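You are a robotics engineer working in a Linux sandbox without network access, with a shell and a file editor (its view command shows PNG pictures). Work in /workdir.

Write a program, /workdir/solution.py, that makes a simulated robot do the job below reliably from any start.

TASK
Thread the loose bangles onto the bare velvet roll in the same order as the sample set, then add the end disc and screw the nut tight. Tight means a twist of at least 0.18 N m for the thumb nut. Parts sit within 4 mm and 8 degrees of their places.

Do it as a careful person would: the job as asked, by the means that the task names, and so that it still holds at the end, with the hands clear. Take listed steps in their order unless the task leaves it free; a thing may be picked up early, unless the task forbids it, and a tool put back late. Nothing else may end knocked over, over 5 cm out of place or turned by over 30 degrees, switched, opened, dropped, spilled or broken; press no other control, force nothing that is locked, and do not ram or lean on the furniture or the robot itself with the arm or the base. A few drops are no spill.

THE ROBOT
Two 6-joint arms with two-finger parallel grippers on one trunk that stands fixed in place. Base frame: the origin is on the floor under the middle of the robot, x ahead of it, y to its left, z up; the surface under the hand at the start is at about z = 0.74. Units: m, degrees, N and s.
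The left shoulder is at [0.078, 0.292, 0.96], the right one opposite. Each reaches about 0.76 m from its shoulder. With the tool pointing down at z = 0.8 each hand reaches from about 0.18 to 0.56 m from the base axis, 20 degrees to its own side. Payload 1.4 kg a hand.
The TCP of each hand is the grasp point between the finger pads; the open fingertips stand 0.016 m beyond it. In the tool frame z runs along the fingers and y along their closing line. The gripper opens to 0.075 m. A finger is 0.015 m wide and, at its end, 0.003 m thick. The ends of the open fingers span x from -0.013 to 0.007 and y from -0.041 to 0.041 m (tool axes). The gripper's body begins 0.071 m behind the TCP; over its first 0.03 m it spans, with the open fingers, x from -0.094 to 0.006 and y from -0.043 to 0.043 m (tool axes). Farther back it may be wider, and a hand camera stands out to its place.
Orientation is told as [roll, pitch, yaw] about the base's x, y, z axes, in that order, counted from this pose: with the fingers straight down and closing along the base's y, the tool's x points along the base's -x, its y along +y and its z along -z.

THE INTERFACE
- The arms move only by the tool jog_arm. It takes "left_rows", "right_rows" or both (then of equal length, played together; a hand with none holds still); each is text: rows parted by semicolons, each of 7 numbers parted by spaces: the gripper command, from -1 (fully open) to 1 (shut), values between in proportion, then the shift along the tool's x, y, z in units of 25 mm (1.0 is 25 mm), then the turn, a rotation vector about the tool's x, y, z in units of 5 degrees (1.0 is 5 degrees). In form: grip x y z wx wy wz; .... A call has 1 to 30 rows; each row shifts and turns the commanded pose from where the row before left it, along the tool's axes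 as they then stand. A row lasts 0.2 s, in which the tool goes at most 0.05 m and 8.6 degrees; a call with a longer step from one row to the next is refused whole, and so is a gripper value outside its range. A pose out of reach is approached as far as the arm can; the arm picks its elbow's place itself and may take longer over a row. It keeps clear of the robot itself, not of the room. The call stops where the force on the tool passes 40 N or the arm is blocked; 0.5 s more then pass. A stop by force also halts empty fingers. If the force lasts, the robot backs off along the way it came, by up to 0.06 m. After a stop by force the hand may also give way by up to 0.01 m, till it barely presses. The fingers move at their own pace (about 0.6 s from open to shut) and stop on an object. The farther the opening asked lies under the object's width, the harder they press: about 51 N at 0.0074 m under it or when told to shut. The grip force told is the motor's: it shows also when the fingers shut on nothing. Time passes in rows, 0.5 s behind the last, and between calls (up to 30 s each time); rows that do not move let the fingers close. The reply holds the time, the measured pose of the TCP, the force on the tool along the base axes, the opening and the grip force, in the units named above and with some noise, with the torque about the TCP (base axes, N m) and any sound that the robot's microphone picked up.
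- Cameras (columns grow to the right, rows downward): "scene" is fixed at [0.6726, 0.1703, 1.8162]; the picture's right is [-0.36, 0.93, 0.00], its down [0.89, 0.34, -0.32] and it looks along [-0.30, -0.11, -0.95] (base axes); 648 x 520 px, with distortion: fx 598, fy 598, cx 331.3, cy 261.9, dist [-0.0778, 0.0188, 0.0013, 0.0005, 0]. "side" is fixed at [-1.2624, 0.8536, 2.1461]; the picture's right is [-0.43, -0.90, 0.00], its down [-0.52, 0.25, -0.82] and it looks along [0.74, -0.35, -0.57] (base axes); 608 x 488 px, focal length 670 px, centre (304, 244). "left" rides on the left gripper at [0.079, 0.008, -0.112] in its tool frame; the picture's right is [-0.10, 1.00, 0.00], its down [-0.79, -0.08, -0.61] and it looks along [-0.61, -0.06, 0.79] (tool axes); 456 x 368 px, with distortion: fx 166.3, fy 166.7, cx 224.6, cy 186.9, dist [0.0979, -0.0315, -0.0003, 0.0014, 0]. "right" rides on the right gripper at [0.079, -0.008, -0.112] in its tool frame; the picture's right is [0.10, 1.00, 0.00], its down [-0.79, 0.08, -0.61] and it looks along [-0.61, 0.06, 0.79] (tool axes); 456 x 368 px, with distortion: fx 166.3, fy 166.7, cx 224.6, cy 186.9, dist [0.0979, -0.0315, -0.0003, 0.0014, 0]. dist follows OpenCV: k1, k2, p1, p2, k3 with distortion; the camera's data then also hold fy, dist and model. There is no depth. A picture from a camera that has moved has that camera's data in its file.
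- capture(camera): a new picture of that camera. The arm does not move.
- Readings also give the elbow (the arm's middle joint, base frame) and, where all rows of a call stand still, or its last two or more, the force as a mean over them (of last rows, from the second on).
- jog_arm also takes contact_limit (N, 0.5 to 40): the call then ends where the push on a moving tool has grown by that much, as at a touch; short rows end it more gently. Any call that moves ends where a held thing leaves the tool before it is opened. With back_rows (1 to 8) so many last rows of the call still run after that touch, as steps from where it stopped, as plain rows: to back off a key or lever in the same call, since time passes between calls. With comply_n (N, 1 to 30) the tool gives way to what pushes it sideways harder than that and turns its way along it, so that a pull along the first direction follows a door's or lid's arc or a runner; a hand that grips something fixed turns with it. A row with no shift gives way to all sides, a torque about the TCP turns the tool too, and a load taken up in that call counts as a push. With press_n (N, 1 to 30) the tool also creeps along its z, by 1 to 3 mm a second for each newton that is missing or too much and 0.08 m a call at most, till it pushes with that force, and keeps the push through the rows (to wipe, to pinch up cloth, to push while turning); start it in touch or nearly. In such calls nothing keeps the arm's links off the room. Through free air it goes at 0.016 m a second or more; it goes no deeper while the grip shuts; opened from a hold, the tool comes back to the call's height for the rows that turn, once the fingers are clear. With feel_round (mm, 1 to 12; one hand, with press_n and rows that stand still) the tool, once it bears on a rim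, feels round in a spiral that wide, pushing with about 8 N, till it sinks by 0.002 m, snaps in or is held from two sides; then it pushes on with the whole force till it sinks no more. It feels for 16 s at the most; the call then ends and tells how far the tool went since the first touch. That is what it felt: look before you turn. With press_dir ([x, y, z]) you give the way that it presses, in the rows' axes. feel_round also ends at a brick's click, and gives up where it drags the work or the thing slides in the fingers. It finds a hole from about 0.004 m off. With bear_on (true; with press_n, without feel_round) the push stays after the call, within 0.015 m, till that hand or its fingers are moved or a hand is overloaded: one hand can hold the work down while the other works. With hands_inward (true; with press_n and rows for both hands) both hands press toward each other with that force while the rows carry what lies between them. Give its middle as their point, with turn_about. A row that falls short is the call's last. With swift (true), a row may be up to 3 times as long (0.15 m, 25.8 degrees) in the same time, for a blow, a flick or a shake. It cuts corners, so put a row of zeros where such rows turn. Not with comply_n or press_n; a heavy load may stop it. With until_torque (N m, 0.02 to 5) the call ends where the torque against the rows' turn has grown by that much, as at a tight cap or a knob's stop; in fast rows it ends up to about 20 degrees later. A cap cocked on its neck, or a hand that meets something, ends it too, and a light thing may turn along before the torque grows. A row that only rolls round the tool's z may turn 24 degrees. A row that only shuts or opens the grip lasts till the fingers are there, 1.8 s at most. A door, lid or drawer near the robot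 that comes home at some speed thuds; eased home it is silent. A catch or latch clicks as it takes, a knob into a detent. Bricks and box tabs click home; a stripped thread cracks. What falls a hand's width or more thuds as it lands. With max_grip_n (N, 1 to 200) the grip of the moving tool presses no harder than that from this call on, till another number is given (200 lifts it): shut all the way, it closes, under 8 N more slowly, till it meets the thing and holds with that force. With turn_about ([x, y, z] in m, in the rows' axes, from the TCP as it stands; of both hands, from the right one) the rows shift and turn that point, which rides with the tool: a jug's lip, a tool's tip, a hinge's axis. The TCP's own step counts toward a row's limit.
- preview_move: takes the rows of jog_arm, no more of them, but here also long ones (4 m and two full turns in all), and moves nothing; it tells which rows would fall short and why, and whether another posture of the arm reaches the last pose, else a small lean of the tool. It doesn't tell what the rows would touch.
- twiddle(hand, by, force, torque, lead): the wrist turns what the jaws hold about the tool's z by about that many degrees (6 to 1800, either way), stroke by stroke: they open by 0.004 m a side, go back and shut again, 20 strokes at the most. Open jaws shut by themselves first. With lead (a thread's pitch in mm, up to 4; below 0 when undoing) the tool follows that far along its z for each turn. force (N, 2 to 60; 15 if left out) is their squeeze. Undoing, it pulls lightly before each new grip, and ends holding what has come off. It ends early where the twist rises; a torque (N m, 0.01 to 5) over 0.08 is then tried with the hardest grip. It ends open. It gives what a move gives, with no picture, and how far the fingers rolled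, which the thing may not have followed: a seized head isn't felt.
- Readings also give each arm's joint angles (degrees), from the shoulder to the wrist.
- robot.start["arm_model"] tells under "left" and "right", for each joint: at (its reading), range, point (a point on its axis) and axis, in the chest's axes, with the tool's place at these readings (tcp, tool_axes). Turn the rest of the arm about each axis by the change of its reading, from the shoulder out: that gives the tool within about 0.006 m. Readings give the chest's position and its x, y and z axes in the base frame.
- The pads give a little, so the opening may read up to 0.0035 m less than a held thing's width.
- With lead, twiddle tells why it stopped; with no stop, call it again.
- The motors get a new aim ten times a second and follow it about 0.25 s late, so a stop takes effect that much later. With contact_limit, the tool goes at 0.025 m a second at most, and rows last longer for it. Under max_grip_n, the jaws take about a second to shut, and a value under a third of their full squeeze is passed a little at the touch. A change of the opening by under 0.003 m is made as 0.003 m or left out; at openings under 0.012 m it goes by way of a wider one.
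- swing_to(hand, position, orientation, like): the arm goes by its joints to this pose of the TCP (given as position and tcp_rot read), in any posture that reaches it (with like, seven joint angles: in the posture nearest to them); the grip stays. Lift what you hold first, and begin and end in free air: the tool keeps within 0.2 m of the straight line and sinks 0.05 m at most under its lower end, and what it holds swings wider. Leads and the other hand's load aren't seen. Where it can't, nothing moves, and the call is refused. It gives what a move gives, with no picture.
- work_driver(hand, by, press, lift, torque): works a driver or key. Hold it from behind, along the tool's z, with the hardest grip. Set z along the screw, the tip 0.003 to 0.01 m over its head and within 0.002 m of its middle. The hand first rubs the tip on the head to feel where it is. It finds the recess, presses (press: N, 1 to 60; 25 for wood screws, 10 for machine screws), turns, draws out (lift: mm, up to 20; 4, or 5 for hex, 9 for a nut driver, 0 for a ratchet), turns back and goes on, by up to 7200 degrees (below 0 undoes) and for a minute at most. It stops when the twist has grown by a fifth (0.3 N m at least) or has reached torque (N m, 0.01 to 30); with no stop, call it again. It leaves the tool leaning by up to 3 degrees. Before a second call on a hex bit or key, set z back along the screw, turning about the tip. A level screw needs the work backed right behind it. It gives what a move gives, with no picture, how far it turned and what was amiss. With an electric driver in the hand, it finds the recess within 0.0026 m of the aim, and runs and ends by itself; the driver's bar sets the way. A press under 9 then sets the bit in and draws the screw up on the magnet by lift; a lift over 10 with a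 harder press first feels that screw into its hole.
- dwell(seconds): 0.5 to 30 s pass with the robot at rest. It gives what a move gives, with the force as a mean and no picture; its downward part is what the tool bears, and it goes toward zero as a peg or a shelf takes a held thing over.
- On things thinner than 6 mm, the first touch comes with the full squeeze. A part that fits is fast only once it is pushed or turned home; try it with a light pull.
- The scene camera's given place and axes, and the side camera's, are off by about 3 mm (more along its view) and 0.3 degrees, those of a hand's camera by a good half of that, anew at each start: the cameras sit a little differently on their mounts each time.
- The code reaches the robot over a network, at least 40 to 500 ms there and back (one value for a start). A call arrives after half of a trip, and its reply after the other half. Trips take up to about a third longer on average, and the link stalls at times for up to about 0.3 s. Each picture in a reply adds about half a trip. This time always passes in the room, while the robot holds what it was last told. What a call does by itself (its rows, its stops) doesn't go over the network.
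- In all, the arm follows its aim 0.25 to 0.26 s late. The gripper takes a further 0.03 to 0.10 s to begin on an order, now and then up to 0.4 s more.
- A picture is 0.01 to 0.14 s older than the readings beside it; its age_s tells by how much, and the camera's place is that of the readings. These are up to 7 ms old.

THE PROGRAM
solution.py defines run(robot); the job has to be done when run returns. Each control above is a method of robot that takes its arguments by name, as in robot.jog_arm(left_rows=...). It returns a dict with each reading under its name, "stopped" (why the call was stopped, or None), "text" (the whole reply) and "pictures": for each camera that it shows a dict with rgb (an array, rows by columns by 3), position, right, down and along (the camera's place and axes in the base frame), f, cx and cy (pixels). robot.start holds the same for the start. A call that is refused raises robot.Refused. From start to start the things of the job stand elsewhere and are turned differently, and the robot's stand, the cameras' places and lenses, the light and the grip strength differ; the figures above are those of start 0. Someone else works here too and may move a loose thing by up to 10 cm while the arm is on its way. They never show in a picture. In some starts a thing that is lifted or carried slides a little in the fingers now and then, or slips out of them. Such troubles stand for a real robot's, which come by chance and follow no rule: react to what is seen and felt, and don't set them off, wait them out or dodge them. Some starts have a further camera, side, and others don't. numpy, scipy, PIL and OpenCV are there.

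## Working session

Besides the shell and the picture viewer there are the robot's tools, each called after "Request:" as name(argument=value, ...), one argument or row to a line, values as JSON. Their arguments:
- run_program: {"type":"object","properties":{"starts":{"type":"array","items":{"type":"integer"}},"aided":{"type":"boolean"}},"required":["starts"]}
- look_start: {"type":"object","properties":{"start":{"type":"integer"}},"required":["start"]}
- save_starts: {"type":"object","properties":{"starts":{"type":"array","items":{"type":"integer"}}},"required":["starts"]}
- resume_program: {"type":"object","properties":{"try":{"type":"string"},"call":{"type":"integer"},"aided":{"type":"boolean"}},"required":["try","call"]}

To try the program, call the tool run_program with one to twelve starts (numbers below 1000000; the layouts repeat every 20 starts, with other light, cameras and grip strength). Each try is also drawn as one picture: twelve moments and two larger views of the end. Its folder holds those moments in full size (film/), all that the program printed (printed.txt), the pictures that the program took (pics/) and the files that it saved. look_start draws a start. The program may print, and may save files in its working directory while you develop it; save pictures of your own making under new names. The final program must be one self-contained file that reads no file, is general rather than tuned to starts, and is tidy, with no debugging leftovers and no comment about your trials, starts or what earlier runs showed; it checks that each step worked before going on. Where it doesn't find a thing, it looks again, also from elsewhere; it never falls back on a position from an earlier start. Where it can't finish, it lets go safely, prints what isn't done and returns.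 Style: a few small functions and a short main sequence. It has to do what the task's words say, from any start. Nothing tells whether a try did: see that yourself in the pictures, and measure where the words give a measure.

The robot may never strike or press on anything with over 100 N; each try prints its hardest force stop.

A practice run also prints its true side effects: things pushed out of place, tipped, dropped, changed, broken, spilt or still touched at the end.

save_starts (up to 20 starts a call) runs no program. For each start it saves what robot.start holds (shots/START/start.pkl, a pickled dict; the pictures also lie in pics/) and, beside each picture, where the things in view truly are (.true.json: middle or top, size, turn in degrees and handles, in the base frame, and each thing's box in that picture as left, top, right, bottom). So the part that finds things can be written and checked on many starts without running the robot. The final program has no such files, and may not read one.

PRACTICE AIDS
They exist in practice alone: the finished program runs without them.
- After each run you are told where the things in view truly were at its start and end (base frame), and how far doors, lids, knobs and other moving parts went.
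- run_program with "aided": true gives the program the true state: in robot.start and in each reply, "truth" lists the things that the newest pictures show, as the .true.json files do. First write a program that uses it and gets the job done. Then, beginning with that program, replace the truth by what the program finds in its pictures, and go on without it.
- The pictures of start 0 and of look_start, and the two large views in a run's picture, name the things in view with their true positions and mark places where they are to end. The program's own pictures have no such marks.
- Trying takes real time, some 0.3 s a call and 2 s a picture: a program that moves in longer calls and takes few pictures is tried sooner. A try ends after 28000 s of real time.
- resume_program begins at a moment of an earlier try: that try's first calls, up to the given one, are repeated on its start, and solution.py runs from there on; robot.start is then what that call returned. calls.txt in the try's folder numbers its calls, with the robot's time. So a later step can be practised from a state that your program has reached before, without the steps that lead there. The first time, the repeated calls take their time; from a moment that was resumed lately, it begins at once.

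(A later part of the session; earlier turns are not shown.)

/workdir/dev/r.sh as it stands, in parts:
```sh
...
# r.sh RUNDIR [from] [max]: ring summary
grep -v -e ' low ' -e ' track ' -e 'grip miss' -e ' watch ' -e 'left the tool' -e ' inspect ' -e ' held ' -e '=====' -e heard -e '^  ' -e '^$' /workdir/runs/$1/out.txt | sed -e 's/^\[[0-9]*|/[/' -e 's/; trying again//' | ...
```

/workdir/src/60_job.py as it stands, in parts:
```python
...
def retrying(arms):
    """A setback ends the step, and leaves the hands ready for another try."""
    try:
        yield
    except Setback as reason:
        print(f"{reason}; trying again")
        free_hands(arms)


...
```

Request:
run_program(
  starts=[700,701,702,704,705,706,708,709,711,712,713,716],
  aided=true,
)

```text
start 700: the program ran to its end; ended at 801 s after 425 calls; force stops 0; side effects: set bangle8 is still touched; picture: runs/031_start700/film.png
truly, at the start (base frame, m): bare bangle roll middle [0.375, 0.025, 0.841], turned -90.0 degrees; gold chain bangle middle [0.238, -0.109, 0.756], turned -123.0 degrees; teal silk bangle middle [0.321, 0.429, 0.746], turned 128.0 degrees; pearl bangle middle [0.352, -0.334, 0.753], turned -178.0 degrees; blue silk bangle middle [0.268, 0.146, 0.757], turned -173.0 degrees; green silk bangle middle [0.345, -0.18, 0.756], turned -90.0 degrees; broad ruby bangle middle [0.498, 0.164, 0.762], turned 31.0 degrees; green silk bangle middle [0.245, 0.325, 0.756], turned -90.0 degrees; blue silk bangle middle [0.395, -0.076, 0.757], turned -2.0 degrees; pearl bangle middle [0.361, 0.165, 0.756], turned 161.0 degrees; teal silk bangle middle [0.245, -0.275, 0.757], turned -90.0 degrees; gold chain bangle middle [0.24, 0.245, 0.756], turned 98.0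 degrees; end disc middle [0.424, 0.319, 0.756], turned 116.0 degrees; thumb nut middle [0.245, 0.025, 0.761], turned -90.0 degrees; sample bangle set middle [0.444, -0.19, 0.847], turned -90.0 degrees; bangle set board middle [0.345, 0.025, 0.745], turned -90.0 degrees
truly, at the end (base frame, m): bare bangle roll middle [0.375, 0.025, 0.841], turned -90.0 degrees; gold chain bangle middle [0.375, 0.025, 0.79], turned -82.0 degrees; teal silk bangle middle [0.375, 0.026, 0.779], turned 58.0 degrees; pearl bangle middle [0.352, -0.334, 0.753], turned -178.0 degrees; blue silk bangle middle [0.268, 0.146, 0.757], turned -173.0 degrees; green silk bangle middle [0.345, -0.18, 0.756], turned -90.0 degrees; broad ruby bangle middle [0.498, 0.164, 0.761], turned 31.0 degrees; green silk bangle middle [0.245, 0.325, 0.756], turned -90.0 degrees; blue silk bangle middle [0.395, -0.076, 0.757], turned -2.0 degrees; pearl bangle middle [0.377, 0.021, 0.955], turned 154.0 degrees; teal silk bangle middle [0.245, -0.275, 0.757], turned -90.0 degrees; gold chain bangle middle [0.377, 0.022, 0.898], turned 152.0 degrees; end disc middle [0.424, 0.319, 0.756], turned 116.0 degrees; thumb nut middle [0.245, 0.025, 0.761], turned -90.0 degrees; bangle set board middle [0.345, 0.025, 0.745], turned -90.0 degrees; sample bangle set middle [0.444, -0.19, 0.847], turned -90.0 degrees

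start 701: the program ran to its end; ended at 800 s after 415 calls; force stops 0; side effects: none; picture: runs/031_start701/film.png
truly, at the start (base frame, m): bare bangle roll middle [0.397, 0.064, 0.841], turned -113.0 degrees; gold chain bangle middle [0.212, -0.189, 0.756], turned 35.0 degrees; teal silk bangle middle [0.357, 0.311, 0.757], turned -91.0 degrees; pearl bangle middle [0.335, -0.355, 0.751], turned -168.0 degrees; blue silk bangle middle [0.214, 0.1, 0.757], turned -89.0 degrees; green silk bangle middle [0.206, 0.009, 0.756], turned -179.0 degrees; broad ruby bangle middle [0.506, 0.214, 0.762], turned 28.0 degrees; green silk bangle middle [0.44, 0.422, 0.745], turned -100.0 degrees; blue silk bangle middle [0.329, -0.155, 0.757], turned -74.0 degrees; pearl bangle middle [0.355, 0.216, 0.756], turned -91.0 degrees; teal silk bangle middle [0.213, -0.286, 0.757], turned 0.0 degrees; gold chain bangle middle [0.212, 0.237, 0.756], turned 70.0 degrees; end disc middle [0.34, 0.424, 0.745], turned -73.0 degrees; thumb nut middle [0.278, -0.007, 0.761], turned -74.0 degrees; sample bangle set middle [0.446, -0.206, 0.847], turned -91.0 degrees; bangle set board middle [0.351, 0.011, 0.745], turned -91.0 degrees
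truly, at the end (base frame, m): bare bangle roll middle [0.397, 0.064, 0.841], turned -113.0 degrees; gold chain bangle middle [0.212, -0.189, 0.756], turned 35.0 degrees; teal silk bangle middle [0.397, 0.063, 0.779], turned -125.0 degrees; pearl bangle middle [0.335, -0.355, 0.751], turned -167.0 degrees; blue silk bangle middle [0.214, 0.1, 0.757], turned -89.0 degrees; green silk bangle middle [0.206, 0.009, 0.756], turned -179.0 degrees; broad ruby bangle middle [0.507, 0.214, 0.762], turned 28.0 degrees; green silk bangle middle [0.439, 0.422, 0.745], turned -104.0 degrees; blue silk bangle middle [0.329, -0.155, 0.757], turned -74.0 degrees; pearl bangle middle [0.396, 0.064, 0.803], turned -108.0 degrees; teal silk bangle middle [0.397, 0.063, 0.792], turned -33.0 degrees; gold chain bangle middle [0.212, 0.237, 0.756], turned 70.0 degrees; end disc middle [0.34, 0.424, 0.745], turned -73.0 degrees; thumb nut middle [0.278, -0.007, 0.761], turned -74.0 degrees; bangle set board middle [0.351, 0.011, 0.745], turned -91.0 degrees; sample bangle set middle [0.446, -0.206, 0.847], turned -91.0 degrees

start 702: the program ran to its end; ended at 801 s after 355 calls; force stops 0; side effects: none; picture: runs/031_start702/film.png
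truly, at the start (base frame, m): bare bangle roll middle [0.389, 0.029, 0.841], turned 85.0 degrees; gold chain bangle middle [0.245, -0.23, 0.756], turned -90.0 degrees; teal silk bangle middle [0.23, 0.372, 0.746], turned -103.0 degrees; pearl bangle middle [0.444, -0.403, 0.749], turned -17.0 degrees; blue silk bangle middle [0.209, 0.034, 0.757], turned -25.0 degrees; green silk bangle middle [0.327, -0.213, 0.756], turned 6.0 degrees; broad ruby bangle middle [0.543, 0.236, 0.752], turned 117.0 degrees; green silk bangle middle [0.245, 0.275, 0.756], turned -90.0 degrees; blue silk bangle middle [0.276, -0.131, 0.757], turned -176.0 degrees; pearl bangle middle [0.345, 0.18, 0.756], turned -90.0 degrees; teal silk bangle middle [0.234, -0.36, 0.757], turned 81.0 degrees; gold chain bangle middle [0.245, 0.18, 0.756], turned -90.0 degrees; end disc middle [0.331, 0.348, 0.751], turned 136.0 degrees; thumb nut middle [0.326, -0.065, 0.761], turned 84.0 degrees; bangle set board middle [0.345, -0.025, 0.745], turned -90.0 degrees; sample bangle set middle [0.444, -0.24, 0.847], turned -90.0 degrees
truly, at the end (base frame, m): bare bangle roll middle [0.389, 0.029, 0.841], turned 85.0 degrees; gold chain bangle middle [0.245, -0.23, 0.756], turned -90.0 degrees; teal silk bangle middle [0.389, 0.028, 0.789], turned 64.0 degrees; pearl bangle middle [0.39, 0.03, 0.8], turned -22.0 degrees; blue silk bangle middle [0.209, 0.034, 0.757], turned -25.0 degrees; green silk bangle middle [0.388, 0.029, 0.778], turned 78.0 degrees; broad ruby bangle middle [0.543, 0.236, 0.752], turned 117.0 degrees; green silk bangle middle [0.245, 0.275, 0.756], turned -90.0 degrees; blue silk bangle middle [0.276, -0.131, 0.757], turned -176.0 degrees; pearl bangle middle [0.345,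 0.18, 0.756], turned -90.0 degrees; teal silk bangle middle [0.234, -0.36, 0.757], turned 81.0 degrees; gold chain bangle middle [0.239, 0.18, 0.756], turned -91.0 degrees; end disc middle [0.331, 0.348, 0.751], turned 136.0 degrees; thumb nut middle [0.326, -0.065, 0.761], turned 84.0 degrees; sample bangle set middle [0.444, -0.24, 0.847], turned -90.0 degrees

start 704: the program ran to its end; ended at 802 s after 457 calls; force stops 0; side effects: none; picture: runs/031_start704/film.png
truly, at the start (base frame, m): bare bangle roll middle [0.375, 0.075, 0.841], turned -90.0 degrees; gold chain bangle middle [0.236, -0.128, 0.756], turned -177.0 degrees; teal silk bangle middle [0.347, 0.416, 0.757], turned -86.0 degrees; pearl bangle middle [0.407, -0.291, 0.752], turned -95.0 degrees; blue silk bangle middle [0.302, 0.194, 0.757], turned 3.0 degrees; green silk bangle middle [0.203, 0.047, 0.756], turned -88.0 degrees; broad ruby bangle middle [0.445, 0.244, 0.763], turned 119.0 degrees; green silk bangle middle [0.232, 0.472, 0.745], turned -109.0 degrees; blue silk bangle middle [0.245, -0.035, 0.757], turned -90.0 degrees; pearl bangle middle [0.325, 0.306, 0.756], turned -169.0 degrees; teal silk bangle middle [0.207, -0.222, 0.757], turned -55.0 degrees; gold chain bangle middle [0.245, 0.28, 0.756], turned -90.0 degrees; end disc middle [0.443, 0.473, 0.745], turned 92.0 degrees; thumb nut middle [0.318, -0.018, 0.761], turned 65.0 degrees; sample bangle set middle [0.444, -0.14, 0.847], turned -90.0 degrees; bangle set board middle [0.345, 0.075, 0.745], turned -90.0 degrees
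truly, at the end (base frame, m): bare bangle roll middle [0.375, 0.075, 0.841], turned -90.0 degrees; gold chain bangle middle [0.236, -0.128, 0.756], turned -177.0 degrees; teal silk bangle middle [0.374, 0.075, 0.801], turned -150.0 degrees; pearl bangle middle [0.407, -0.291, 0.752], turned -95.0 degrees; blue silk bangle middle [0.375, 0.075, 0.779], turned 6.0 degrees; green silk bangle middle [0.203, 0.047, 0.756], turned -88.0 degrees; broad ruby bangle middle [0.445, 0.244, 0.763], turned 119.0 degrees; green silk bangle middle [0.232, 0.472, 0.745], turned -109.0 degrees; blue silk bangle middle [0.245, -0.035, 0.757], turned -90.0 degrees; pearl bangle middle [0.325, 0.306, 0.756], turned -169.0 degrees; teal silk bangle middle [0.219, -0.219, 0.757], turned -45.0 degrees; gold chain bangle middle [0.375, 0.074, 0.79], turned -79.0 degrees; end disc middle [0.443, 0.473, 0.745], turned 92.0 degrees; thumb nut middle [0.318, -0.018, 0.761], turned 65.0 degrees; sample bangle set middle [0.444, -0.14, 0.847], turned -90.0 degrees; bangle set board middle [0.345, 0.075, 0.745], turned -90.0 degrees

start 705: the program ran to its end; ended at 801 s after 416 calls; force stops 0; side effects: none; picture: runs/031_start705/film.png
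truly, at the start (base frame, m): bare bangle roll middle [0.369, -0.036, 0.841], turned 47.0 degrees; gold chain bangle middle [0.207, -0.211, 0.756], turned -1.0 degrees; teal silk bangle middle [0.249, 0.422, 0.746], turned 94.0 degrees; pearl bangle middle [0.336, -0.329, 0.756], turned -59.0 degrees; blue silk bangle middle [0.23, 0.127, 0.757], turned -90.0 degrees; green silk bangle middle [0.308, -0.21, 0.756], turned -180.0 degrees; broad ruby bangle middle [0.488, 0.113, 0.76], turned 174.0 degrees; green silk bangle middle [0.378, 0.294, 0.756], turned -110.0 degrees; blue silk bangle middle [0.231, -0.093, 0.757], turned -90.0 degrees; pearl bangle middle [0.315, 0.144, 0.756], turned -20.0 degrees; teal silk bangle middle [0.224, -0.309, 0.757], turned -24.0 degrees; gold chain bangle middle [0.216, 0.225, 0.756], turned -11.0 degrees; end disc middle [0.399, 0.421, 0.745], turned 175.0 degrees; thumb nut middle [0.231, 0.017, 0.761], turned -90.0 degrees; sample bangle set middle [0.431, -0.197, 0.847], turned -90.0 degrees; bangle set board middle [0.331, 0.017, 0.745], turned -90.0 degrees
truly, at the end (base frame, m): bare bangle roll middle [0.369, -0.036, 0.841], turned 47.0 degrees; gold chain bangle middle [0.207, -0.211, 0.756], turned -1.0 degrees; teal silk bangle middle [0.369, -0.036, 0.811], turned 90.0 degrees; pearl bangle middle [0.369, -0.036, 0.822], turned -13.0 degrees; blue silk bangle middle [0.23, 0.127, 0.757], turned -90.0 degrees; green silk bangle middle [0.308, -0.21, 0.756], turned -180.0 degrees; broad ruby bangle middle [0.489, 0.113, 0.76], turned 174.0 degrees; green silk bangle middle [0.368, -0.037, 0.8], turned -162.0 degrees; blue silk bangle middle [0.37, -0.037, 0.789], turned -49.0 degrees; pearl bangle middle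 [0.368, -0.037, 0.778], turned -41.0 degrees; teal silk bangle middle [0.368, -0.034, 0.9], turned 151.0 degrees; gold chain bangle middle [0.216, 0.225, 0.756], turned -11.0 degrees; end disc middle [0.399, 0.421, 0.745], turned 175.0 degrees; thumb nut middle [0.231, 0.017, 0.761], turned -90.0 degrees; sample bangle set middle [0.431, -0.197, 0.847], turned -90.0 degrees; bangle set board middle [0.331, 0.017, 0.745], turned -90.0 degrees

start 706: the program ran to its end; ended at 801 s after 379 calls; force stops 0; side effects: none; picture: runs/031_start706/film.png
truly, at the start (base frame, m): bare bangle roll middle [0.381, -0.059, 0.841], turned -135.0 degrees; gold chain bangle middle [0.264, -0.206, 0.756], turned -91.0 degrees; teal silk bangle middle [0.365, 0.368, 0.746], turned -130.0 degrees; pearl bangle middle [0.386, -0.385, 0.751], turned -121.0 degrees; blue silk bangle middle [0.219, 0.053, 0.757], turned 163.0 degrees; green silk bangle middle [0.343, -0.219, 0.756], turned -89.0 degrees; broad ruby bangle middle [0.498, 0.152, 0.76], turned 44.0 degrees; green silk bangle middle [0.323, 0.261, 0.756], turned -135.0 degrees; blue silk bangle middle [0.205, -0.079, 0.757], turned -81.0 degrees; pearl bangle middle [0.326, 0.127, 0.756], turned 159.0 degrees; teal silk bangle middle [0.244, -0.315, 0.757], turned -89.0 degrees; gold chain bangle middle [0.236, 0.19, 0.756], turned -89.0 degrees; end disc middle [0.438, 0.278, 0.756], turned 12.0 degrees; thumb nut middle [0.24, -0.015, 0.761], turned -89.0 degrees; bangle set board middle [0.34, -0.014, 0.745], turned -89.0 degrees; sample bangle set middle [0.442, -0.227, 0.847], turned -89.0 degrees
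truly, at the end (base frame, m): bare bangle roll middle [0.381, -0.059, 0.841], turned -135.0 degrees; gold chain bangle middle [0.376, -0.057, 0.899], turned -76.0 degrees; teal silk bangle middle [0.382, -0.06, 0.779], turned 93.0 degrees; pearl bangle middle [0.386, -0.386, 0.751], turned -121.0 degrees; blue silk bangle middle [0.381, -0.06, 0.801], turned 81.0 degrees; green silk bangle middle [0.343, -0.219, 0.756], turned -89.0 degrees; broad ruby bangle middle [0.498, 0.152, 0.76], turned 44.0 degrees; green silk bangle middle [0.382, -0.059, 0.79], turned -157.0 degrees; blue silk bangle middle [0.205, -0.079, 0.757], turned -81.0 degrees; pearl bangle middle [0.327, 0.127, 0.756], turned 159.0 degrees; teal silk bangle middle [0.244, -0.315, 0.757], turned -89.0 degrees; gold chain bangle middle [0.237, 0.19, 0.756], turned -89.0 degrees; end disc middle [0.438, 0.278, 0.756], turned 12.0 degrees; thumb nut middle [0.24, -0.015, 0.761], turned -89.0 degrees; bangle set board middle [0.34, -0.014, 0.745], turned -89.0 degrees; sample bangle set middle [0.442, -0.227, 0.847], turned -89.0 degrees

start 708: the program ran to its end; ended at 801 s after 398 calls; force stops 0; side effects: set bangle3 is still touched; picture: runs/031_start708/film.png
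truly, at the start (base frame, m): bare bangle roll middle [0.386, 0.129, 0.841], turned 5.0 degrees; gold chain bangle middle [0.332, -0.051, 0.756], turned -174.0 degrees; teal silk bangle middle [0.43, 0.475, 0.746], turned 151.0 degrees; pearl bangle middle [0.433, -0.256, 0.756], turned -99.0 degrees; blue silk bangle middle [0.251, 0.191, 0.757], turned -40.0 degrees; green silk bangle middle [0.307, -0.175, 0.756], turned -12.0 degrees; broad ruby bangle middle [0.504, 0.229, 0.76], turned -112.0 degrees; green silk bangle middle [0.237, 0.469, 0.745], turned 93.0 degrees; blue silk bangle middle [0.224, 0.005, 0.757], turned 76.0 degrees; pearl bangle middle [0.399, 0.244, 0.756], turned -173.0 degrees; teal silk bangle middle [0.218, -0.223, 0.757], turned -168.0 degrees; gold chain bangle middle [0.281, 0.317, 0.756], turned -85.0 degrees; end disc middle [0.412, 0.347, 0.756], turned 49.0 degrees; thumb nut middle [0.241, 0.117, 0.761], turned 10.0 degrees; sample bangle set middle [0.444, -0.14, 0.847], turned -90.0 degrees; bangle set board middle [0.345, 0.075, 0.745], turned -90.0 degrees
truly, at the end (base frame, m): bare bangle roll middle [0.386, 0.129, 0.841], turned 5.0 degrees; gold chain bangle middle [0.385, 0.129, 0.778], turned -156.0 degrees; teal silk bangle middle [0.43, 0.475, 0.746], turned 151.0 degrees; pearl bangle middle [0.433, -0.256, 0.756], turned -99.0 degrees; blue silk bangle middle [0.384, 0.126, 0.956], turned 22.0 degrees; green silk bangle middle [0.387, 0.13, 0.787], turned -13.0 degrees; broad ruby bangle middle [0.504, 0.229, 0.76], turned -112.0 degrees; green silk bangle middle [0.385, 0.129, 0.797], turned 2.0 degrees; blue silk bangle middle [0.224, 0.005, 0.757], turned 76.0 degrees; pearl bangle middle [0.399,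 0.244, 0.756], turned -173.0 degrees; teal silk bangle middle [0.218, -0.223, 0.757], turned -168.0 degrees; gold chain bangle middle [0.281, 0.317, 0.756], turned -85.0 degrees; end disc middle [0.412, 0.347, 0.756], turned 49.0 degrees; thumb nut middle [0.241, 0.117, 0.761], turned 10.0 degrees; bangle set board middle [0.345, 0.075, 0.745], turned -90.0 degrees; sample bangle set middle [0.444, -0.14, 0.847], turned -90.0 degrees

start 709: the program ran to its end; ended at 801 s after 397 calls; force stops 0; side effects: set bangle1 is still touched; picture: runs/031_start709/film.png
truly, at the start (base frame, m): bare bangle roll middle [0.425, -0.022, 0.841], turned -90.0 degrees; gold chain bangle middle [0.292, -0.154, 0.756], turned -33.0 degrees; teal silk bangle middle [0.406, 0.297, 0.757], turned 92.0 degrees; pearl bangle middle [0.396, -0.398, 0.75], turned 89.0 degrees; blue silk bangle middle [0.274, 0.004, 0.757], turned -105.0 degrees; green silk bangle middle [0.382, -0.199, 0.756], turned -93.0 degrees; broad ruby bangle middle [0.503, 0.138, 0.763], turned -77.0 degrees; green silk bangle middle [0.294, 0.319, 0.756], turned -125.0 degrees; blue silk bangle middle [0.309, 0.1, 0.757], turned 5.0 degrees; pearl bangle middle [0.394, 0.183, 0.756], turned -90.0 degrees; teal silk bangle middle [0.295, -0.356, 0.757], turned -55.0 degrees; gold chain bangle middle [0.294, 0.182, 0.756], turned -90.0 degrees; end disc middle [0.493, 0.279, 0.756], turned -90.0 degrees; thumb nut middle [0.329, -0.069, 0.761], turned 43.0 degrees; bangle set board middle [0.395, -0.022, 0.745], turned -90.0 degrees; sample bangle set middle [0.496, -0.236, 0.847], turned -90.0 degrees
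truly, at the end (base frame, m): bare bangle roll middle [0.425, -0.022, 0.841], turned -90.0 degrees; gold chain bangle middle [0.292, -0.154, 0.756], turned -33.0 degrees; teal silk bangle middle [0.429, -0.025, 0.914], turned 54.0 degrees; pearl bangle middle [0.396, -0.398, 0.75], turned 89.0 degrees; blue silk bangle middle [0.274, 0.004, 0.757], turned -105.0 degrees; green silk bangle middle [0.426, -0.021, 0.797], turned -42.0 degrees; broad ruby bangle middle [0.503, 0.138, 0.763], turned -77.0 degrees; green silk bangle middle [0.294, 0.319, 0.756], turned -125.0 degrees; blue silk bangle middle [0.309, 0.1, 0.757], turned 5.0 degrees; pearl bangle middle [0.425, -0.022, 0.778], turned -108.0 degrees; teal silk bangle middle [0.295, -0.356, 0.757], turned -55.0 degrees; gold chain bangle middle [0.425, -0.021, 0.787], turned -122.0 degrees; end disc middle [0.493, 0.279, 0.756], turned -90.0 degrees; thumb nut middle [0.329, -0.069, 0.761], turned 43.0 degrees; bangle set board middle [0.395, -0.022, 0.745], turned -90.0 degrees; sample bangle set middle [0.496, -0.236, 0.847], turned -90.0 degrees

start 711: the program ran to its end; ended at 802 s after 393 calls; force stops 0; side effects: none; picture: runs/031_start711/film.png
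truly, at the start (base frame, m): bare bangle roll middle [0.384, -0.068, 0.841], turned -141.0 degrees; gold chain bangle middle [0.258, -0.294, 0.756], turned -69.0 degrees; teal silk bangle middle [0.316, 0.368, 0.746], turned -98.0 degrees; pearl bangle middle [0.369, -0.361, 0.756], turned -67.0 degrees; blue silk bangle middle [0.218, 0.053, 0.757], turned -3.0 degrees; green silk bangle middle [0.345, -0.23, 0.756], turned -90.0 degrees; broad ruby bangle middle [0.531, 0.251, 0.752], turned 146.0 degrees; green silk bangle middle [0.224, 0.281, 0.756], turned 24.0 degrees; blue silk bangle middle [0.374, 0.089, 0.757], turned -162.0 degrees; pearl bangle middle [0.345, 0.18, 0.756], turned -90.0 degrees; teal silk bangle middle [0.239, -0.123, 0.757], turned -16.0 degrees; gold chain bangle middle [0.212, 0.166, 0.756], turned -145.0 degrees; end disc middle [0.326, 0.274, 0.756], turned -172.0 degrees; thumb nut middle [0.245, -0.025, 0.761], turned -90.0 degrees; bangle set board middle [0.345, -0.025, 0.745], turned -90.0 degrees; sample bangle set middle [0.444, -0.24, 0.847], turned -90.0 degrees
truly, at the end (base frame, m): bare bangle roll middle [0.384, -0.068, 0.841], turned -141.0 degrees; gold chain bangle middle [0.258, -0.294, 0.756], turned -69.0 degrees; teal silk bangle middle [0.384, -0.068, 0.789], turned 162.0 degrees; pearl bangle middle [0.369, -0.361, 0.756], turned -67.0 degrees; blue silk bangle middle [0.218, 0.053, 0.757], turned -3.0 degrees; green silk bangle middle [0.383, -0.068, 0.778], turned -57.0 degrees; broad ruby bangle middle [0.531, 0.251, 0.752], turned 146.0 degrees; green silk bangle middle [0.224, 0.281, 0.756], turned 24.0 degrees; blue silk bangle middle [0.374, 0.089, 0.757], turned -162.0 degrees; pearl bangle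 middle [0.345, 0.18, 0.756], turned -90.0 degrees; teal silk bangle middle [0.239, -0.123, 0.757], turned -16.0 degrees; gold chain bangle middle [0.212, 0.166, 0.756], turned -145.0 degrees; end disc middle [0.326, 0.274, 0.756], turned -172.0 degrees; thumb nut middle [0.245, -0.025, 0.761], turned -90.0 degrees; sample bangle set middle [0.444, -0.24, 0.847], turned -90.0 degrees; bangle set board middle [0.345, -0.025, 0.745], turned -90.0 degrees

start 712: the program ran to its end; ended at 801 s after 447 calls; force stops 0; side effects: none; picture: runs/031_start712/film.png
truly, at the start (base frame, m): bare bangle roll middle [0.468, 0.082, 0.841], turned 123.0 degrees; gold chain bangle middle [0.457, -0.084, 0.756], turned 15.0 degrees; teal silk bangle middle [0.456, 0.424, 0.746], turned -111.0 degrees; pearl bangle middle [0.511, -0.331, 0.754], turned 175.0 degrees; blue silk bangle middle [0.303, 0.098, 0.757], turned -114.0 degrees; green silk bangle middle [0.442, -0.184, 0.756], turned -90.0 degrees; broad ruby bangle middle [0.639, 0.281, 0.752], turned 12.0 degrees; green silk bangle middle [0.344, 0.389, 0.751], turned 127.0 degrees; blue silk bangle middle [0.342, -0.089, 0.757], turned -90.0 degrees; pearl bangle middle [0.444, 0.226, 0.756], turned -90.0 degrees; teal silk bangle middle [0.305, -0.224, 0.757], turned 91.0 degrees; gold chain bangle middle [0.311, 0.249, 0.756], turned 155.0 degrees; end disc middle [0.548, 0.306, 0.756], turned -104.0 degrees; thumb nut middle [0.361, -0.002, 0.761], turned 75.0 degrees; sample bangle set middle [0.54, -0.195, 0.847], turned -90.0 degrees
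truly, at the end (base frame, m): bare bangle roll middle [0.457, 0.087, 0.841], turned 125.0 degrees; gold chain bangle middle [0.457, -0.084, 0.756], turned 15.0 degrees; teal silk bangle middle [0.456, 0.424, 0.746], turned -111.0 degrees; pearl bangle middle [0.511, -0.331, 0.754], turned 175.0 degrees; blue silk bangle middle [0.303, 0.098, 0.757], turned -114.0 degrees; green silk bangle middle [0.442, -0.184, 0.756], turned -90.0 degrees; broad ruby bangle middle [0.457, 0.087, 0.794], turned -15.0 degrees; green silk bangle middle [0.452, 0.088, 0.899], turned 69.0 degrees; blue silk bangle middle [0.342, -0.089, 0.757], turned -90.0 degrees; pearl bangle middle [0.457, 0.088, 0.778], turned -99.0 degrees; teal silk bangle middle [0.305, -0.224, 0.757], turned 91.0 degrees; gold chain bangle middle [0.311, 0.249, 0.756], turned 155.0 degrees; end disc middle [0.548, 0.306, 0.756], turned -104.0 degrees; thumb nut middle [0.361, -0.002, 0.761], turned 75.0 degrees; bangle set board middle [0.443, 0.021, 0.745], turned -90.0 degrees; sample bangle set middle [0.54, -0.195, 0.847], turned -90.0 degrees

start 713: the program ran to its end; ended at 801 s after 387 calls; force stops 0; side effects: none; picture: runs/031_start713/film.png
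truly, at the start (base frame, m): bare bangle roll middle [0.423, -0.085, 0.841], turned -91.0 degrees; gold chain bangle middle [0.278, -0.275, 0.756], turned 102.0 degrees; teal silk bangle middle [0.29, 0.225, 0.757], turned 83.0 degrees; pearl bangle middle [0.405, -0.424, 0.756], turned 126.0 degrees; blue silk bangle middle [0.296, 0.028, 0.757], turned -91.0 degrees; green silk bangle middle [0.389, -0.289, 0.756], turned -91.0 degrees; broad ruby bangle middle [0.476, 0.048, 0.763], turned 84.0 degrees; green silk bangle middle [0.38, 0.325, 0.745], turned -28.0 degrees; blue silk bangle middle [0.248, -0.137, 0.757], turned -82.0 degrees; pearl bangle middle [0.397, 0.121, 0.756], turned -91.0 degrees; teal silk bangle middle [0.249, -0.42, 0.754], turned 166.0 degrees; gold chain bangle middle [0.311, 0.125, 0.756], turned -118.0 degrees; end disc middle [0.499, 0.214, 0.756], turned -91.0 degrees; thumb nut middle [0.324, -0.036, 0.761], turned -82.0 degrees; sample bangle set middle [0.488, -0.301, 0.847], turned -91.0 degrees; bangle set board middle [0.393, -0.084, 0.745], turned -91.0 degrees
truly, at the end (base frame, m): bare bangle roll middle [0.423, -0.085, 0.841], turned -91.0 degrees; gold chain bangle middle [0.424, -0.086, 0.809], turned 69.0 degrees; teal silk bangle middle [0.29, 0.225, 0.757], turned 83.0 degrees; pearl bangle middle [0.423, -0.086, 0.778], turned -176.0 degrees; blue silk bangle middle [0.422, -0.085, 0.798], turned -106.0 degrees; green silk bangle middle [0.389, -0.289, 0.756], turned -91.0 degrees; broad ruby bangle middle [0.476, 0.048, 0.763], turned 84.0 degrees; green silk bangle middle [0.38, 0.325, 0.745], turned -28.0 degrees; blue silk bangle middle [0.248, -0.137, 0.757], turned -82.0 degrees; pearl bangle middle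 [0.397, 0.121, 0.756], turned -91.0 degrees; teal silk bangle middle [0.248, -0.42, 0.754], turned 166.0 degrees; gold chain bangle middle [0.423, -0.085, 0.787], turned -116.0 degrees; end disc middle [0.499, 0.214, 0.756], turned -91.0 degrees; thumb nut middle [0.324, -0.036, 0.761], turned -82.0 degrees; bangle set board middle [0.393, -0.084, 0.745], turned -91.0 degrees; sample bangle set middle [0.488, -0.301, 0.847], turned -91.0 degrees

start 716: the program ran to its end; ended at 800 s after 374 calls; force stops 0; side effects: none; picture: runs/031_start716/film.png
truly, at the start (base frame, m): bare bangle roll middle [0.49, -0.037, 0.841], turned -150.0 degrees; gold chain bangle middle [0.345, -0.18, 0.756], turned -90.0 degrees; teal silk bangle middle [0.404, 0.424, 0.746], turned -72.0 degrees; pearl bangle middle [0.479, -0.325, 0.755], turned -44.0 degrees; blue silk bangle middle [0.471, 0.131, 0.757], turned -155.0 degrees; green silk bangle middle [0.445, -0.18, 0.756], turned -90.0 degrees; broad ruby bangle middle [0.607, 0.148, 0.759], turned 5.0 degrees; green silk bangle middle [0.323, 0.335, 0.756], turned 94.0 degrees; blue silk bangle middle [0.345, -0.085, 0.757], turned -90.0 degrees; pearl bangle middle [0.446, 0.27, 0.756], turned 0.0 degrees; teal silk bangle middle [0.324, -0.32, 0.757], turned 18.0 degrees; gold chain bangle middle [0.328, 0.191, 0.756], turned -139.0 degrees; end disc middle [0.535, 0.376, 0.755], turned -10.0 degrees; thumb nut middle [0.373, 0.044, 0.761], turned -149.0 degrees; bangle set board middle [0.445, 0.025, 0.745], turned -90.0 degrees; sample bangle set middle [0.544, -0.19, 0.847], turned -90.0 degrees
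truly, at the end (base frame, m): bare bangle roll middle [0.49, -0.037, 0.841], turned -150.0 degrees; gold chain bangle middle [0.489, -0.038, 0.778], turned -82.0 degrees; teal silk bangle middle [0.404, 0.424, 0.746], turned -72.0 degrees; pearl bangle middle [0.479, -0.326, 0.755], turned -44.0 degrees; blue silk bangle middle [0.471, 0.131, 0.757], turned -155.0 degrees; green silk bangle middle [0.491, -0.038, 0.898], turned -42.0 degrees; broad ruby bangle middle [0.607, 0.148, 0.759], turned 5.0 degrees; green silk bangle middle [0.491, -0.036, 0.787], turned 9.0 degrees; blue silk bangle middle [0.345, -0.085, 0.757], turned -90.0 degrees; pearl bangle middle [0.446, 0.27, 0.756], turned 0.0 degrees; teal silk bangle middle [0.491, -0.036, 0.798], turned 103.0 degrees; gold chain bangle middle [0.328, 0.191, 0.756], turned -139.0 degrees; end disc middle [0.535, 0.376, 0.755], turned -10.0 degrees; thumb nut middle [0.373, 0.044, 0.761], turned -149.0 degrees; sample bangle set middle [0.544, -0.19, 0.847], turned -90.0 degrees; bangle set board middle [0.445, 0.025, 0.745], turned -90.0 degrees
```

```bash
cd /workdir; for s in 700 701 702 704; do echo "== $s"; grep -E "cond|sunk|check|nudge|crest|spread|again|Trace|Error|STOPPED" runs/031_start$s/out.txt | sed -e 's/^\[[0-9]*|/[/' -e 's/; trying again//' | cut -c1-210; done
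```

```text
== 700
[21|183] cond teal 0 (+1.2 +2.7 +0.0)
[28|220] sunk teal 0.0 TRUE(+1.6 +2.7 +164.0) 3/0 g57.6
[29|224] check teal q0.80 gain -0.54 caught z149 tilt 22 q0.72 [(148, 21)]
[29|224] nudge 17.82 left 1.241 12.0 21.842
[30|238] crest r18.5 z159.4 q0.67/0.73 (+5.3 +1.3 +143.9) tilt 22/13 T(+3.0 +1.0 +148.0) 21 
[31|248] crest r18.5 z161.2 q0.77/0.72 (+5.8 +0.6 +146.0) tilt 21/16 T(+3.0 +1.0 +148.0) 21 m4(+0.2 -0.5 -0.1)
[42|278] spread +0,14.4,165T148/21 +0,16.0,163T148/21 +0,17.4,161T148/21 -1,18.1,159T148/20 -1,18.6,159T148/20 -1,19.1,158T148/18 -1,20.2,157T148/17 -0,22.3,154 +0,24.4,153 +1,27.6,148 +0,27.5,139 ([0.375, 0.02
[43|290] check teal q0.67 gain +0.36 caught z147 tilt 35 q0.23 [(28, 0)]
[48|330] cond gold 1 (-0.7 -2.4 +0.0)
[57|368] sunk gold 0.0 TRUE(-0.8 -2.1 +164.0) 2/0 g57.9
[58|372] check gold q0.75 gain -0.30 caught z145 tilt 19 q0.67 [(147, 19)]
[58|372] nudge 17.883 left 177.525 12.0 19.14
[59|386] crest r26.1 z155.9 q0.71/0.74 (+1.1 +0.1 +142.6) tilt 19/-141 T(-1.0 -1.0 +147.0) 19 
[60|396] crest r26.1 z157.9 q0.77/0.71 (+1.2 -0.4 +145.0) tilt 18/-143 T(-1.0 -1.0 +147.0) 19 m4(-0.1 +0.5 -1.1)
[65|414] spread -0,22.4,160T147/19 +0,23.9,158T147/19 +0,25.4,156T146/18 +1,28.2,151T146/16 +2,29.4,142T148/19 ([0.375, 0.025], 0)
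[66|425] check gold q0.66 gain -0.20 caught z146 tilt 17 q0.57 [(147, 17)]
[66|425] nudge 17.831 right 174.859 12.0 16.648
[67|447] crest r23.8 z156.5 q0.67/0.74 (+1.3 -1.3 +144.2) tilt 17/-72 T(+0.0 -1.0 +147.0) 17 m4(-0.3 +0.6 -1.1)
[68|449] crest r23.8 z158.1 q0.67/0.75 (+1.0 -1.4 +145.6) tilt 17/-73 T(+0.0 -1.0 +147.0) 17 m1(+0.4 +0.3 +0.6)
[75|472] spread +1,19.5,161T147/17 +1,20.8,160T147/17 +1,22.4,158T146/16 +2,23.6,157T146/15 +1,25.6,153 +2,26.9,152 -0,26.0,135 ([0.375, 0.025], 0)
[76|497] check gold q0.67 gain +0.47 caught z145 tilt 32 q0.23 [(39, 0)]
[81|528] cond gold 2 (+3.8 -1.4 +0.0)
[88|566] sunk gold 0.0 TRUE(+3.5 -0.9 +163.0) 2/0 g57.9
[89|570] check gold q0.72 gain -0.19 caught z147 tilt 34 q0.52 [(39, 0), (149, 38)]
[90|586] check gold q0.64 gain +0.17 caught z150 tilt 42 q0.67 [(39, 0), (149, 38)]
[90|586] nudge 17.928 right 177.719 12.0 41.518
[91|608] crest r14.0 z170.8 q0.73/0.56 (+2.7 -5.8 +151.1) tilt 35/-56 T(+4.0 -6.0 +149.0) 38 
[92|621] crest r14.3 z169.5 q0.72/0.58 (+2.7 -6.3 +150.4) tilt 33/-56 T(+4.0 -6.0 +149.0) 38 m6(-0.3 -0.6 -0.6)
[105|650] spread +0,9.7,174T149/38 +1,11.2,173T149/38 +1,12.6,170T149/38 +1,14.3,169T148/36 +1,17.4,165T148/30 +1,19.5,163T148/31 +1,22.5,159T149/24 +2,22.7,159T148/29 +1,22.9,157T148/31 +1,23.9,153T148/31 +1,2
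[106|674] check gold q0.63 gain +0.19 caught z147 tilt 36 q0.60 [(39, 0), (148, 32)]
[106|674] nudge 17.938 right 173.634 12.0 36.312
[107|696] crest r15.5 z165.1 q0.76/0.69 (+3.9 -4.5 +146.5) tilt 32/-54 T(+3.0 -4.0 +148.0) 32 m1(+0.5 -0.1 +1.3)
[108|703] crest r15.5 z163.8 q0.72/0.73 (+4.4 -4.2 +145.4) tilt 32/-53 T(+3.0 -4.0 +148.0) 32 m3(+0.6 +0.3 +1.0)
[121|742] spread -0,10.7,166T148/32 -1,11.4,164T148/32 -1,12.8,162T149/27 -1,13.2,162T149/27 -1,13.8,162T149/27 -1,14.2,162T148/28 -0,15.5,162T148/29 -0,16.8,162T147/27 -0,17.6,162T147/27 -0,17.3,162T147/27 -0,
[122|765] check gold q0.65 gain +0.12 caught z147 tilt 30 q0.57 [(39, 0), (147, 27)]
[127|791] cond pearl 3 (-2.2 +0.3 +0.0)
[127|801] Traceback (most recent call last):
    if _N[1]>_LIMIT[0] or _time.time()-_W0>_LIMIT[1]: raise RuntimeError('dev limit')
RuntimeError: dev limit
== 701
[21|176] cond teal 0 (+2.0 +1.0 +0.0)
[30|218] sunk teal 0.0 TRUE(+1.7 +1.1 +163.0) 2/0 g57.5
[31|222] check teal q0.79 gain -0.55 caught z148 tilt 24 q0.71 [(149, 24)]
[31|222] nudge 17.605 right 174.967 24.0 23.874
[32|240] crest r17.4 z164.2 q0.73/0.71 (+5.5 -2.3 +147.7) tilt 24/-10 T(+4.0 -1.0 +149.0) 24 
[33|248] crest r17.3 z164.0 q0.74/0.72 (+5.6 -2.1 +147.5) tilt 24/-11 T(+4.0 -1.0 +149.0) 24 m3(-0.4 -0.3 -1.6)
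[44|276] spread +1,21.7,166T149/25 +1,22.2,165T149/25 +1,21.9,165T149/25 +1,22.7,164T149/25 +1,23.2,164T149/24 +2,24.7,161T151/18 +3,26.5,156T153/11 +1,27.6,153T151/13 +1,28.3,150T156/2 +0,29.8,146T148/15 +0,29
[45|287] check teal q0.71 gain -0.46 caught z143 tilt 10 q0.72 [(141, 9)]
[45|287] nudge 17.667 left 8.887 12.0 9.865
[46|309] crest r24.3 z148.6 q0.75/0.81 (+2.4 +0.2 +138.6) tilt 10/10 T(+1.0 +0.0 +141.0) 9 m3(+0.2 -0.0 -2.1)
[47|316] crest r24.3 z149.4 q0.77/0.82 (+2.5 +0.1 +139.5) tilt 9/13 T(+1.0 +0.0 +141.0) 9 m3(-0.7 -0.1 -0.1)
[54|344] spread +1,24.0,153 +0,25.6,152 +0,26.6,150 -0,27.9,144 -1,28.8,143 +0,31.7,138 -0,30.2,132 ([0.397, 0.064], 0)
[55|368] check teal q0.74 gain +0.20 caught z148 tilt 42 q0.20 [(28, 0)]
[59|403] the hand does not get to the teal part
[69|510] cond teal 1 (-0.0 +0.0 +0.0)
[76|543] sunk teal 0.0 TRUE(-0.6 +0.8 +165.0) 2/0 g58.1
[77|547] check teal q0.80 gain +0.19 caught z150 tilt 44 q0.21 [(28, 0), (41, 0)]
[82|584] cond pearl 2 (-2.5 +3.1 +0.0)
[89|624] sunk pearl 0.0 TRUE(-2.2 +3.3 +163.0) 3/0 g58.1
[90|628] check pearl q0.79 gain -0.14 caught z146 tilt 22 q0.73 [(147, 21)]
[90|628] nudge 17.821 left 2.606 12.0 22.268
[91|643] crest r21.3 z160.1 q0.70/0.68 (-0.8 +3.0 +145.3) tilt 22/85 T(+0.0 +2.0 +147.0) 21 
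[92|652] crest r21.4 z159.9 q0.69/0.70 (-0.6 +3.0 +145.4) tilt 22/82 T(+0.0 +2.0 +147.0) 21 m4(-0.4 +0.3 +1.3)
[101|674] spread -0,15.9,164T147/21 +0,17.7,161T147/21 +1,19.1,161T147/21 +1,20.7,159T147/21 +1,22.4,159T147/20 +1,23.5,158T147/18 +1,26.2,155T146/16 -0,28.3,150T146/15 -1,29.4,141T145/14 ([0.397, 0.064], 0)
[102|698] check pearl q0.70 gain -0.02 caught z145 tilt 12 q0.76 [(144, 13)]
[102|698] nudge 17.854 right 0.352 20.0 12.084
[103|708] crest r26.4 z155.5 q0.67/0.71 (-1.1 -0.7 +145.3) tilt 12/123 T(+0.0 +0.0 +144.0) 13 m2(+0.1 +0.4 -1.1)
[104|719] crest r26.6 z154.8 q0.70/0.73 (-0.6 -0.8 +144.3) tilt 13/119 T(+0.0 +0.0 +144.0) 13 m5(+0.2 +0.1 +1.6)
[109|731] spread +1,23.4,157T144/13 +1,25.5,156T143/12 -1,27.3,155 +1,28.8,147 -0,28.6,138 ([0.397, 0.064], 0)
[110|742] check pearl q0.68 gain +0.44 caught z150 tilt 43 q0.23 [(52, 0)]
[115|784] the green part is not in the fingers
[115|800] Traceback (most recent call last):
Traceback (most recent call last):
RuntimeError: dev limit
== 702
[21|184] cond green 0 (-1.3 +2.7 +0.0)
[28|219] sunk green 0.0 TRUE(-0.7 +2.1 +164.0) 1/0 g57.5
[29|224] check green q0.71 gain -0.49 caught z147 tilt 21 q0.77 [(147, 20)]
[29|224] nudge 17.78 right 2.927 16.0 20.631
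[30|240] crest r25.2 z157.4 q0.65/0.72 (+0.1 -1.1 +143.8) tilt 20/165 T(-2.0 +1.0 +147.0) 20 
[31|255] crest r25.3 z158.0 q0.69/0.74 (+0.2 -0.6 +144.6) tilt 19/166 T(-2.0 +1.0 +147.0) 20 m6(+0.4 +1.6 +2.2)
[37|277] spread -0,21.3,161T147/20 +0,22.9,159T147/20 -1,25.3,156T147/18 -1,27.6,150T146/16 -0,28.7,148T146/15 -0,29.3,137T144/3 ([0.389, 0.029], 0)
[38|290] check green q0.65 gain +0.47 caught z147 tilt 33 q0.23 [(27, 0)]
[43|330] cond teal 1 (+0.6 -2.9 +0.0)
[52|397] sunk teal 0.0 TRUE(+0.3 -2.8 +163.0) 2/0 g57.4
[53|402] check teal q0.66 gain -0.45 caught z148 tilt 17 q0.70 [(148, 18)]
[53|402] nudge 17.973 right 1.301 12.0 17.4
[54|424] crest r24.4 z157.9 q0.65/0.69 (-0.6 +0.1 +144.0) tilt 18/146 T(-2.0 +1.0 +148.0) 18 
[55|436] crest r24.8 z156.7 q0.61/0.73 (+0.2 +0.5 +142.9) tilt 18/149 T(-2.0 +1.0 +148.0) 18 m5(+0.0 +0.1 -1.1)
[61|466] spread +1,21.3,160T148/18 +0,23.6,155T148/16 -0,24.9,154T147/15 +0,26.9,150 +0,28.3,145 +0,27.7,134 ([0.389, 0.029], 0)
[62|479] check teal q0.63 gain +0.18 caught z147 tilt 33 q0.21 [(38, 0)]
[68|545] the pearl part is not in the fingers
[73|619] the hand does not get to the pearl part
[78|668] cond pearl 2 (+0.0 +0.0 +0.0)
[85|714] sunk pearl 0.0 TRUE(+1.4 -0.0 +162.0) 2/0 g58.2
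[86|719] check pearl q0.67 gain +0.55 caught z149 tilt 48 q0.18 [(49, 0)]
[92|801] Traceback (most recent call last):
    if _N[1]>_LIMIT[0] or _time.time()-_W0>_LIMIT[1]: raise RuntimeError('dev limit')
RuntimeError: dev limit
== 704
[21|174] cond blue 0 (+1.4 +2.0 +0.0)
[28|209] sunk blue 0.0 TRUE(+2.4 +1.8 +164.0) 2/0 g58.2
[29|212] check blue q0.71 gain -0.55 caught z148 tilt 23 q0.71 [(148, 22)]
[29|212] nudge 17.745 left 2.365 8.0 23.262
[30|228] crest r18.0 z158.8 q0.69/0.77 (+5.8 +0.8 +143.1) tilt 23/3 T(+3.0 +0.0 +148.0) 22 
[31|230] crest r18.0 z155.7 q0.65/0.79 (+5.7 +0.5 +139.9) tilt 23/3 T(+3.0 +0.0 +148.0) 22 m1(+0.0 -0.2 +0.4)
[42|253] spread +1,14.1,159T148/22 +1,15.7,159T148/22 +1,17.3,159T148/22 +1,18.7,158T148/22 +1,20.4,158T148/22 +0,21.9,157T148/22 +0,22.2,156T148/22 -1,24.6,153T148/22 -0,26.1,151T148/22 +1,28.1,147T148/22 -0,2
[43|264] check blue q0.70 gain -0.53 caught z148 tilt 23 q0.68 [(148, 22)]
[43|264] nudge 17.784 left 4.676 8.0 23.057
[44|274] crest r17.8 z158.8 q0.71/0.77 (+5.7 +1.4 +142.8) tilt 24/2 T(+3.0 +0.0 +148.0) 22 m1(-0.9 -0.0 -0.1)
[45|276] crest r18.2 z156.2 q0.66/0.79 (+5.6 +0.7 +140.5) tilt 23/2 T(+3.0 +0.0 +148.0) 22 m1(+0.3 -0.0 -0.2)
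[56|299] spread -0,13.7,161T148/22 -0,15.3,161T148/22 -0,16.9,161T148/22 -0,18.3,161T148/22 -0,20.1,161T148/22 -0,21.9,158T148/22 -0,23.4,156T148/22 -0,25.1,154T148/22 -1,26.0,152T148/22 +0,28.4,147T148/22 -0,2
[57|310] check blue q0.70 gain -0.53 caught z148 tilt 24 q0.69 [(148, 22)]
[57|310] nudge 17.787 left 4.43 8.0 23.881
[58|319] crest r17.8 z158.6 q0.72/0.75 (+5.6 +1.4 +142.6) tilt 24/3 T(+3.0 +0.0 +148.0) 22 m1(+0.7 +0.1 +0.5)
[59|326] crest r18.2 z156.0 q0.65/0.77 (+5.6 +0.6 +140.4) tilt 23/3 T(+3.0 +0.0 +148.0) 22 m3(-0.7 +0.0 +0.8)
[70|349] spread +0,11.7,160T148/22 +0,13.2,160T148/22 +0,14.7,160T148/22 +0,16.3,160T148/22 +0,17.9,160T148/22 +0,19.8,158T148/22 +0,21.6,155T148/22 +1,23.1,155T148/22 +1,27.3,148T147/17 +0,27.5,147T147/16 +2,2
[71|360] check blue q0.70 gain -0.53 caught z144 tilt 13 q0.73 [(144, 12)]
[71|360] nudge 17.805 right 177.462 16.0 13.163
[72|382] crest r23.2 z150.6 q0.63/0.67 (+2.7 -0.9 +138.9) tilt 13/1 T(+1.0 +0.0 +144.0) 12 m1(+0.6 +0.2 +1.3)
[73|393] crest r23.8 z151.0 q0.68/0.70 (+2.5 -0.2 +140.1) tilt 12/-8 T(+1.0 +0.0 +144.0) 12 m5(+0.4 +0.1 +2.3)
[80|415] spread +1,18.7,155 +1,19.9,154 +1,21.2,154 +1,21.9,153 +1,23.9,148 +0,26.2,141 +2,26.3,131 ([0.375, 0.075], 0)
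[81|440] check blue q0.73 gain +0.44 caught z147 tilt 35 q0.23 [(28, 0)]
[86|468] cond gold 1 (+0.0 +0.0 +0.0)
[95|502] sunk gold 0.0 TRUE(+0.0 +0.0 +162.0) 2/0 g58.4
[96|506] check gold q0.65 gain +0.52 caught z150 tilt 44 q0.25 [(39, 0)]
[101|545] cond teal 2 (+2.3 -0.9 +0.0)
[108|578] sunk teal 0.0 TRUE(+2.0 -1.0 +163.0) 2/0 g58.2
[109|582] check teal q0.67 gain -0.46 caught z147 tilt 22 q0.71 [(149, 22)]
[109|582] nudge 17.887 right 178.124 16.0 21.664
[110|601] crest r19.5 z159.8 q0.61/0.70 (+3.2 -3.2 +144.4) tilt 22/-50 T(+2.0 -2.0 +149.0) 22 
[111|613] crest r19.3 z160.6 q0.64/0.70 (+3.6 -3.0 +145.1) tilt 22/-53 T(+2.0 -2.0 +149.0) 22 m5(-0.3 -0.4 +1.9)
[121|642] spread +0,13.6,165T149/22 -0,15.4,163T149/22 -1,16.6,160T149/22 -1,18.1,160T149/22 +1,20.0,158T148/19 +1,20.9,158T148/19 +1,21.5,157T148/18 +0,22.8,156T148/17 +0,23.8,156T147/15 +3,26.9,144 ([0.375, 0
[122|667] check teal q0.71 gain +0.26 caught z147 tilt 38 q0.24 [(50, 0)]
[137|789] no hand can bring the teal part to the roll
[138|802] Traceback (most recent call last):
    if _N[1]>_LIMIT[0] or _time.time()-_W0>_LIMIT[1]: raise RuntimeError('dev limit')
RuntimeError: dev limit
```

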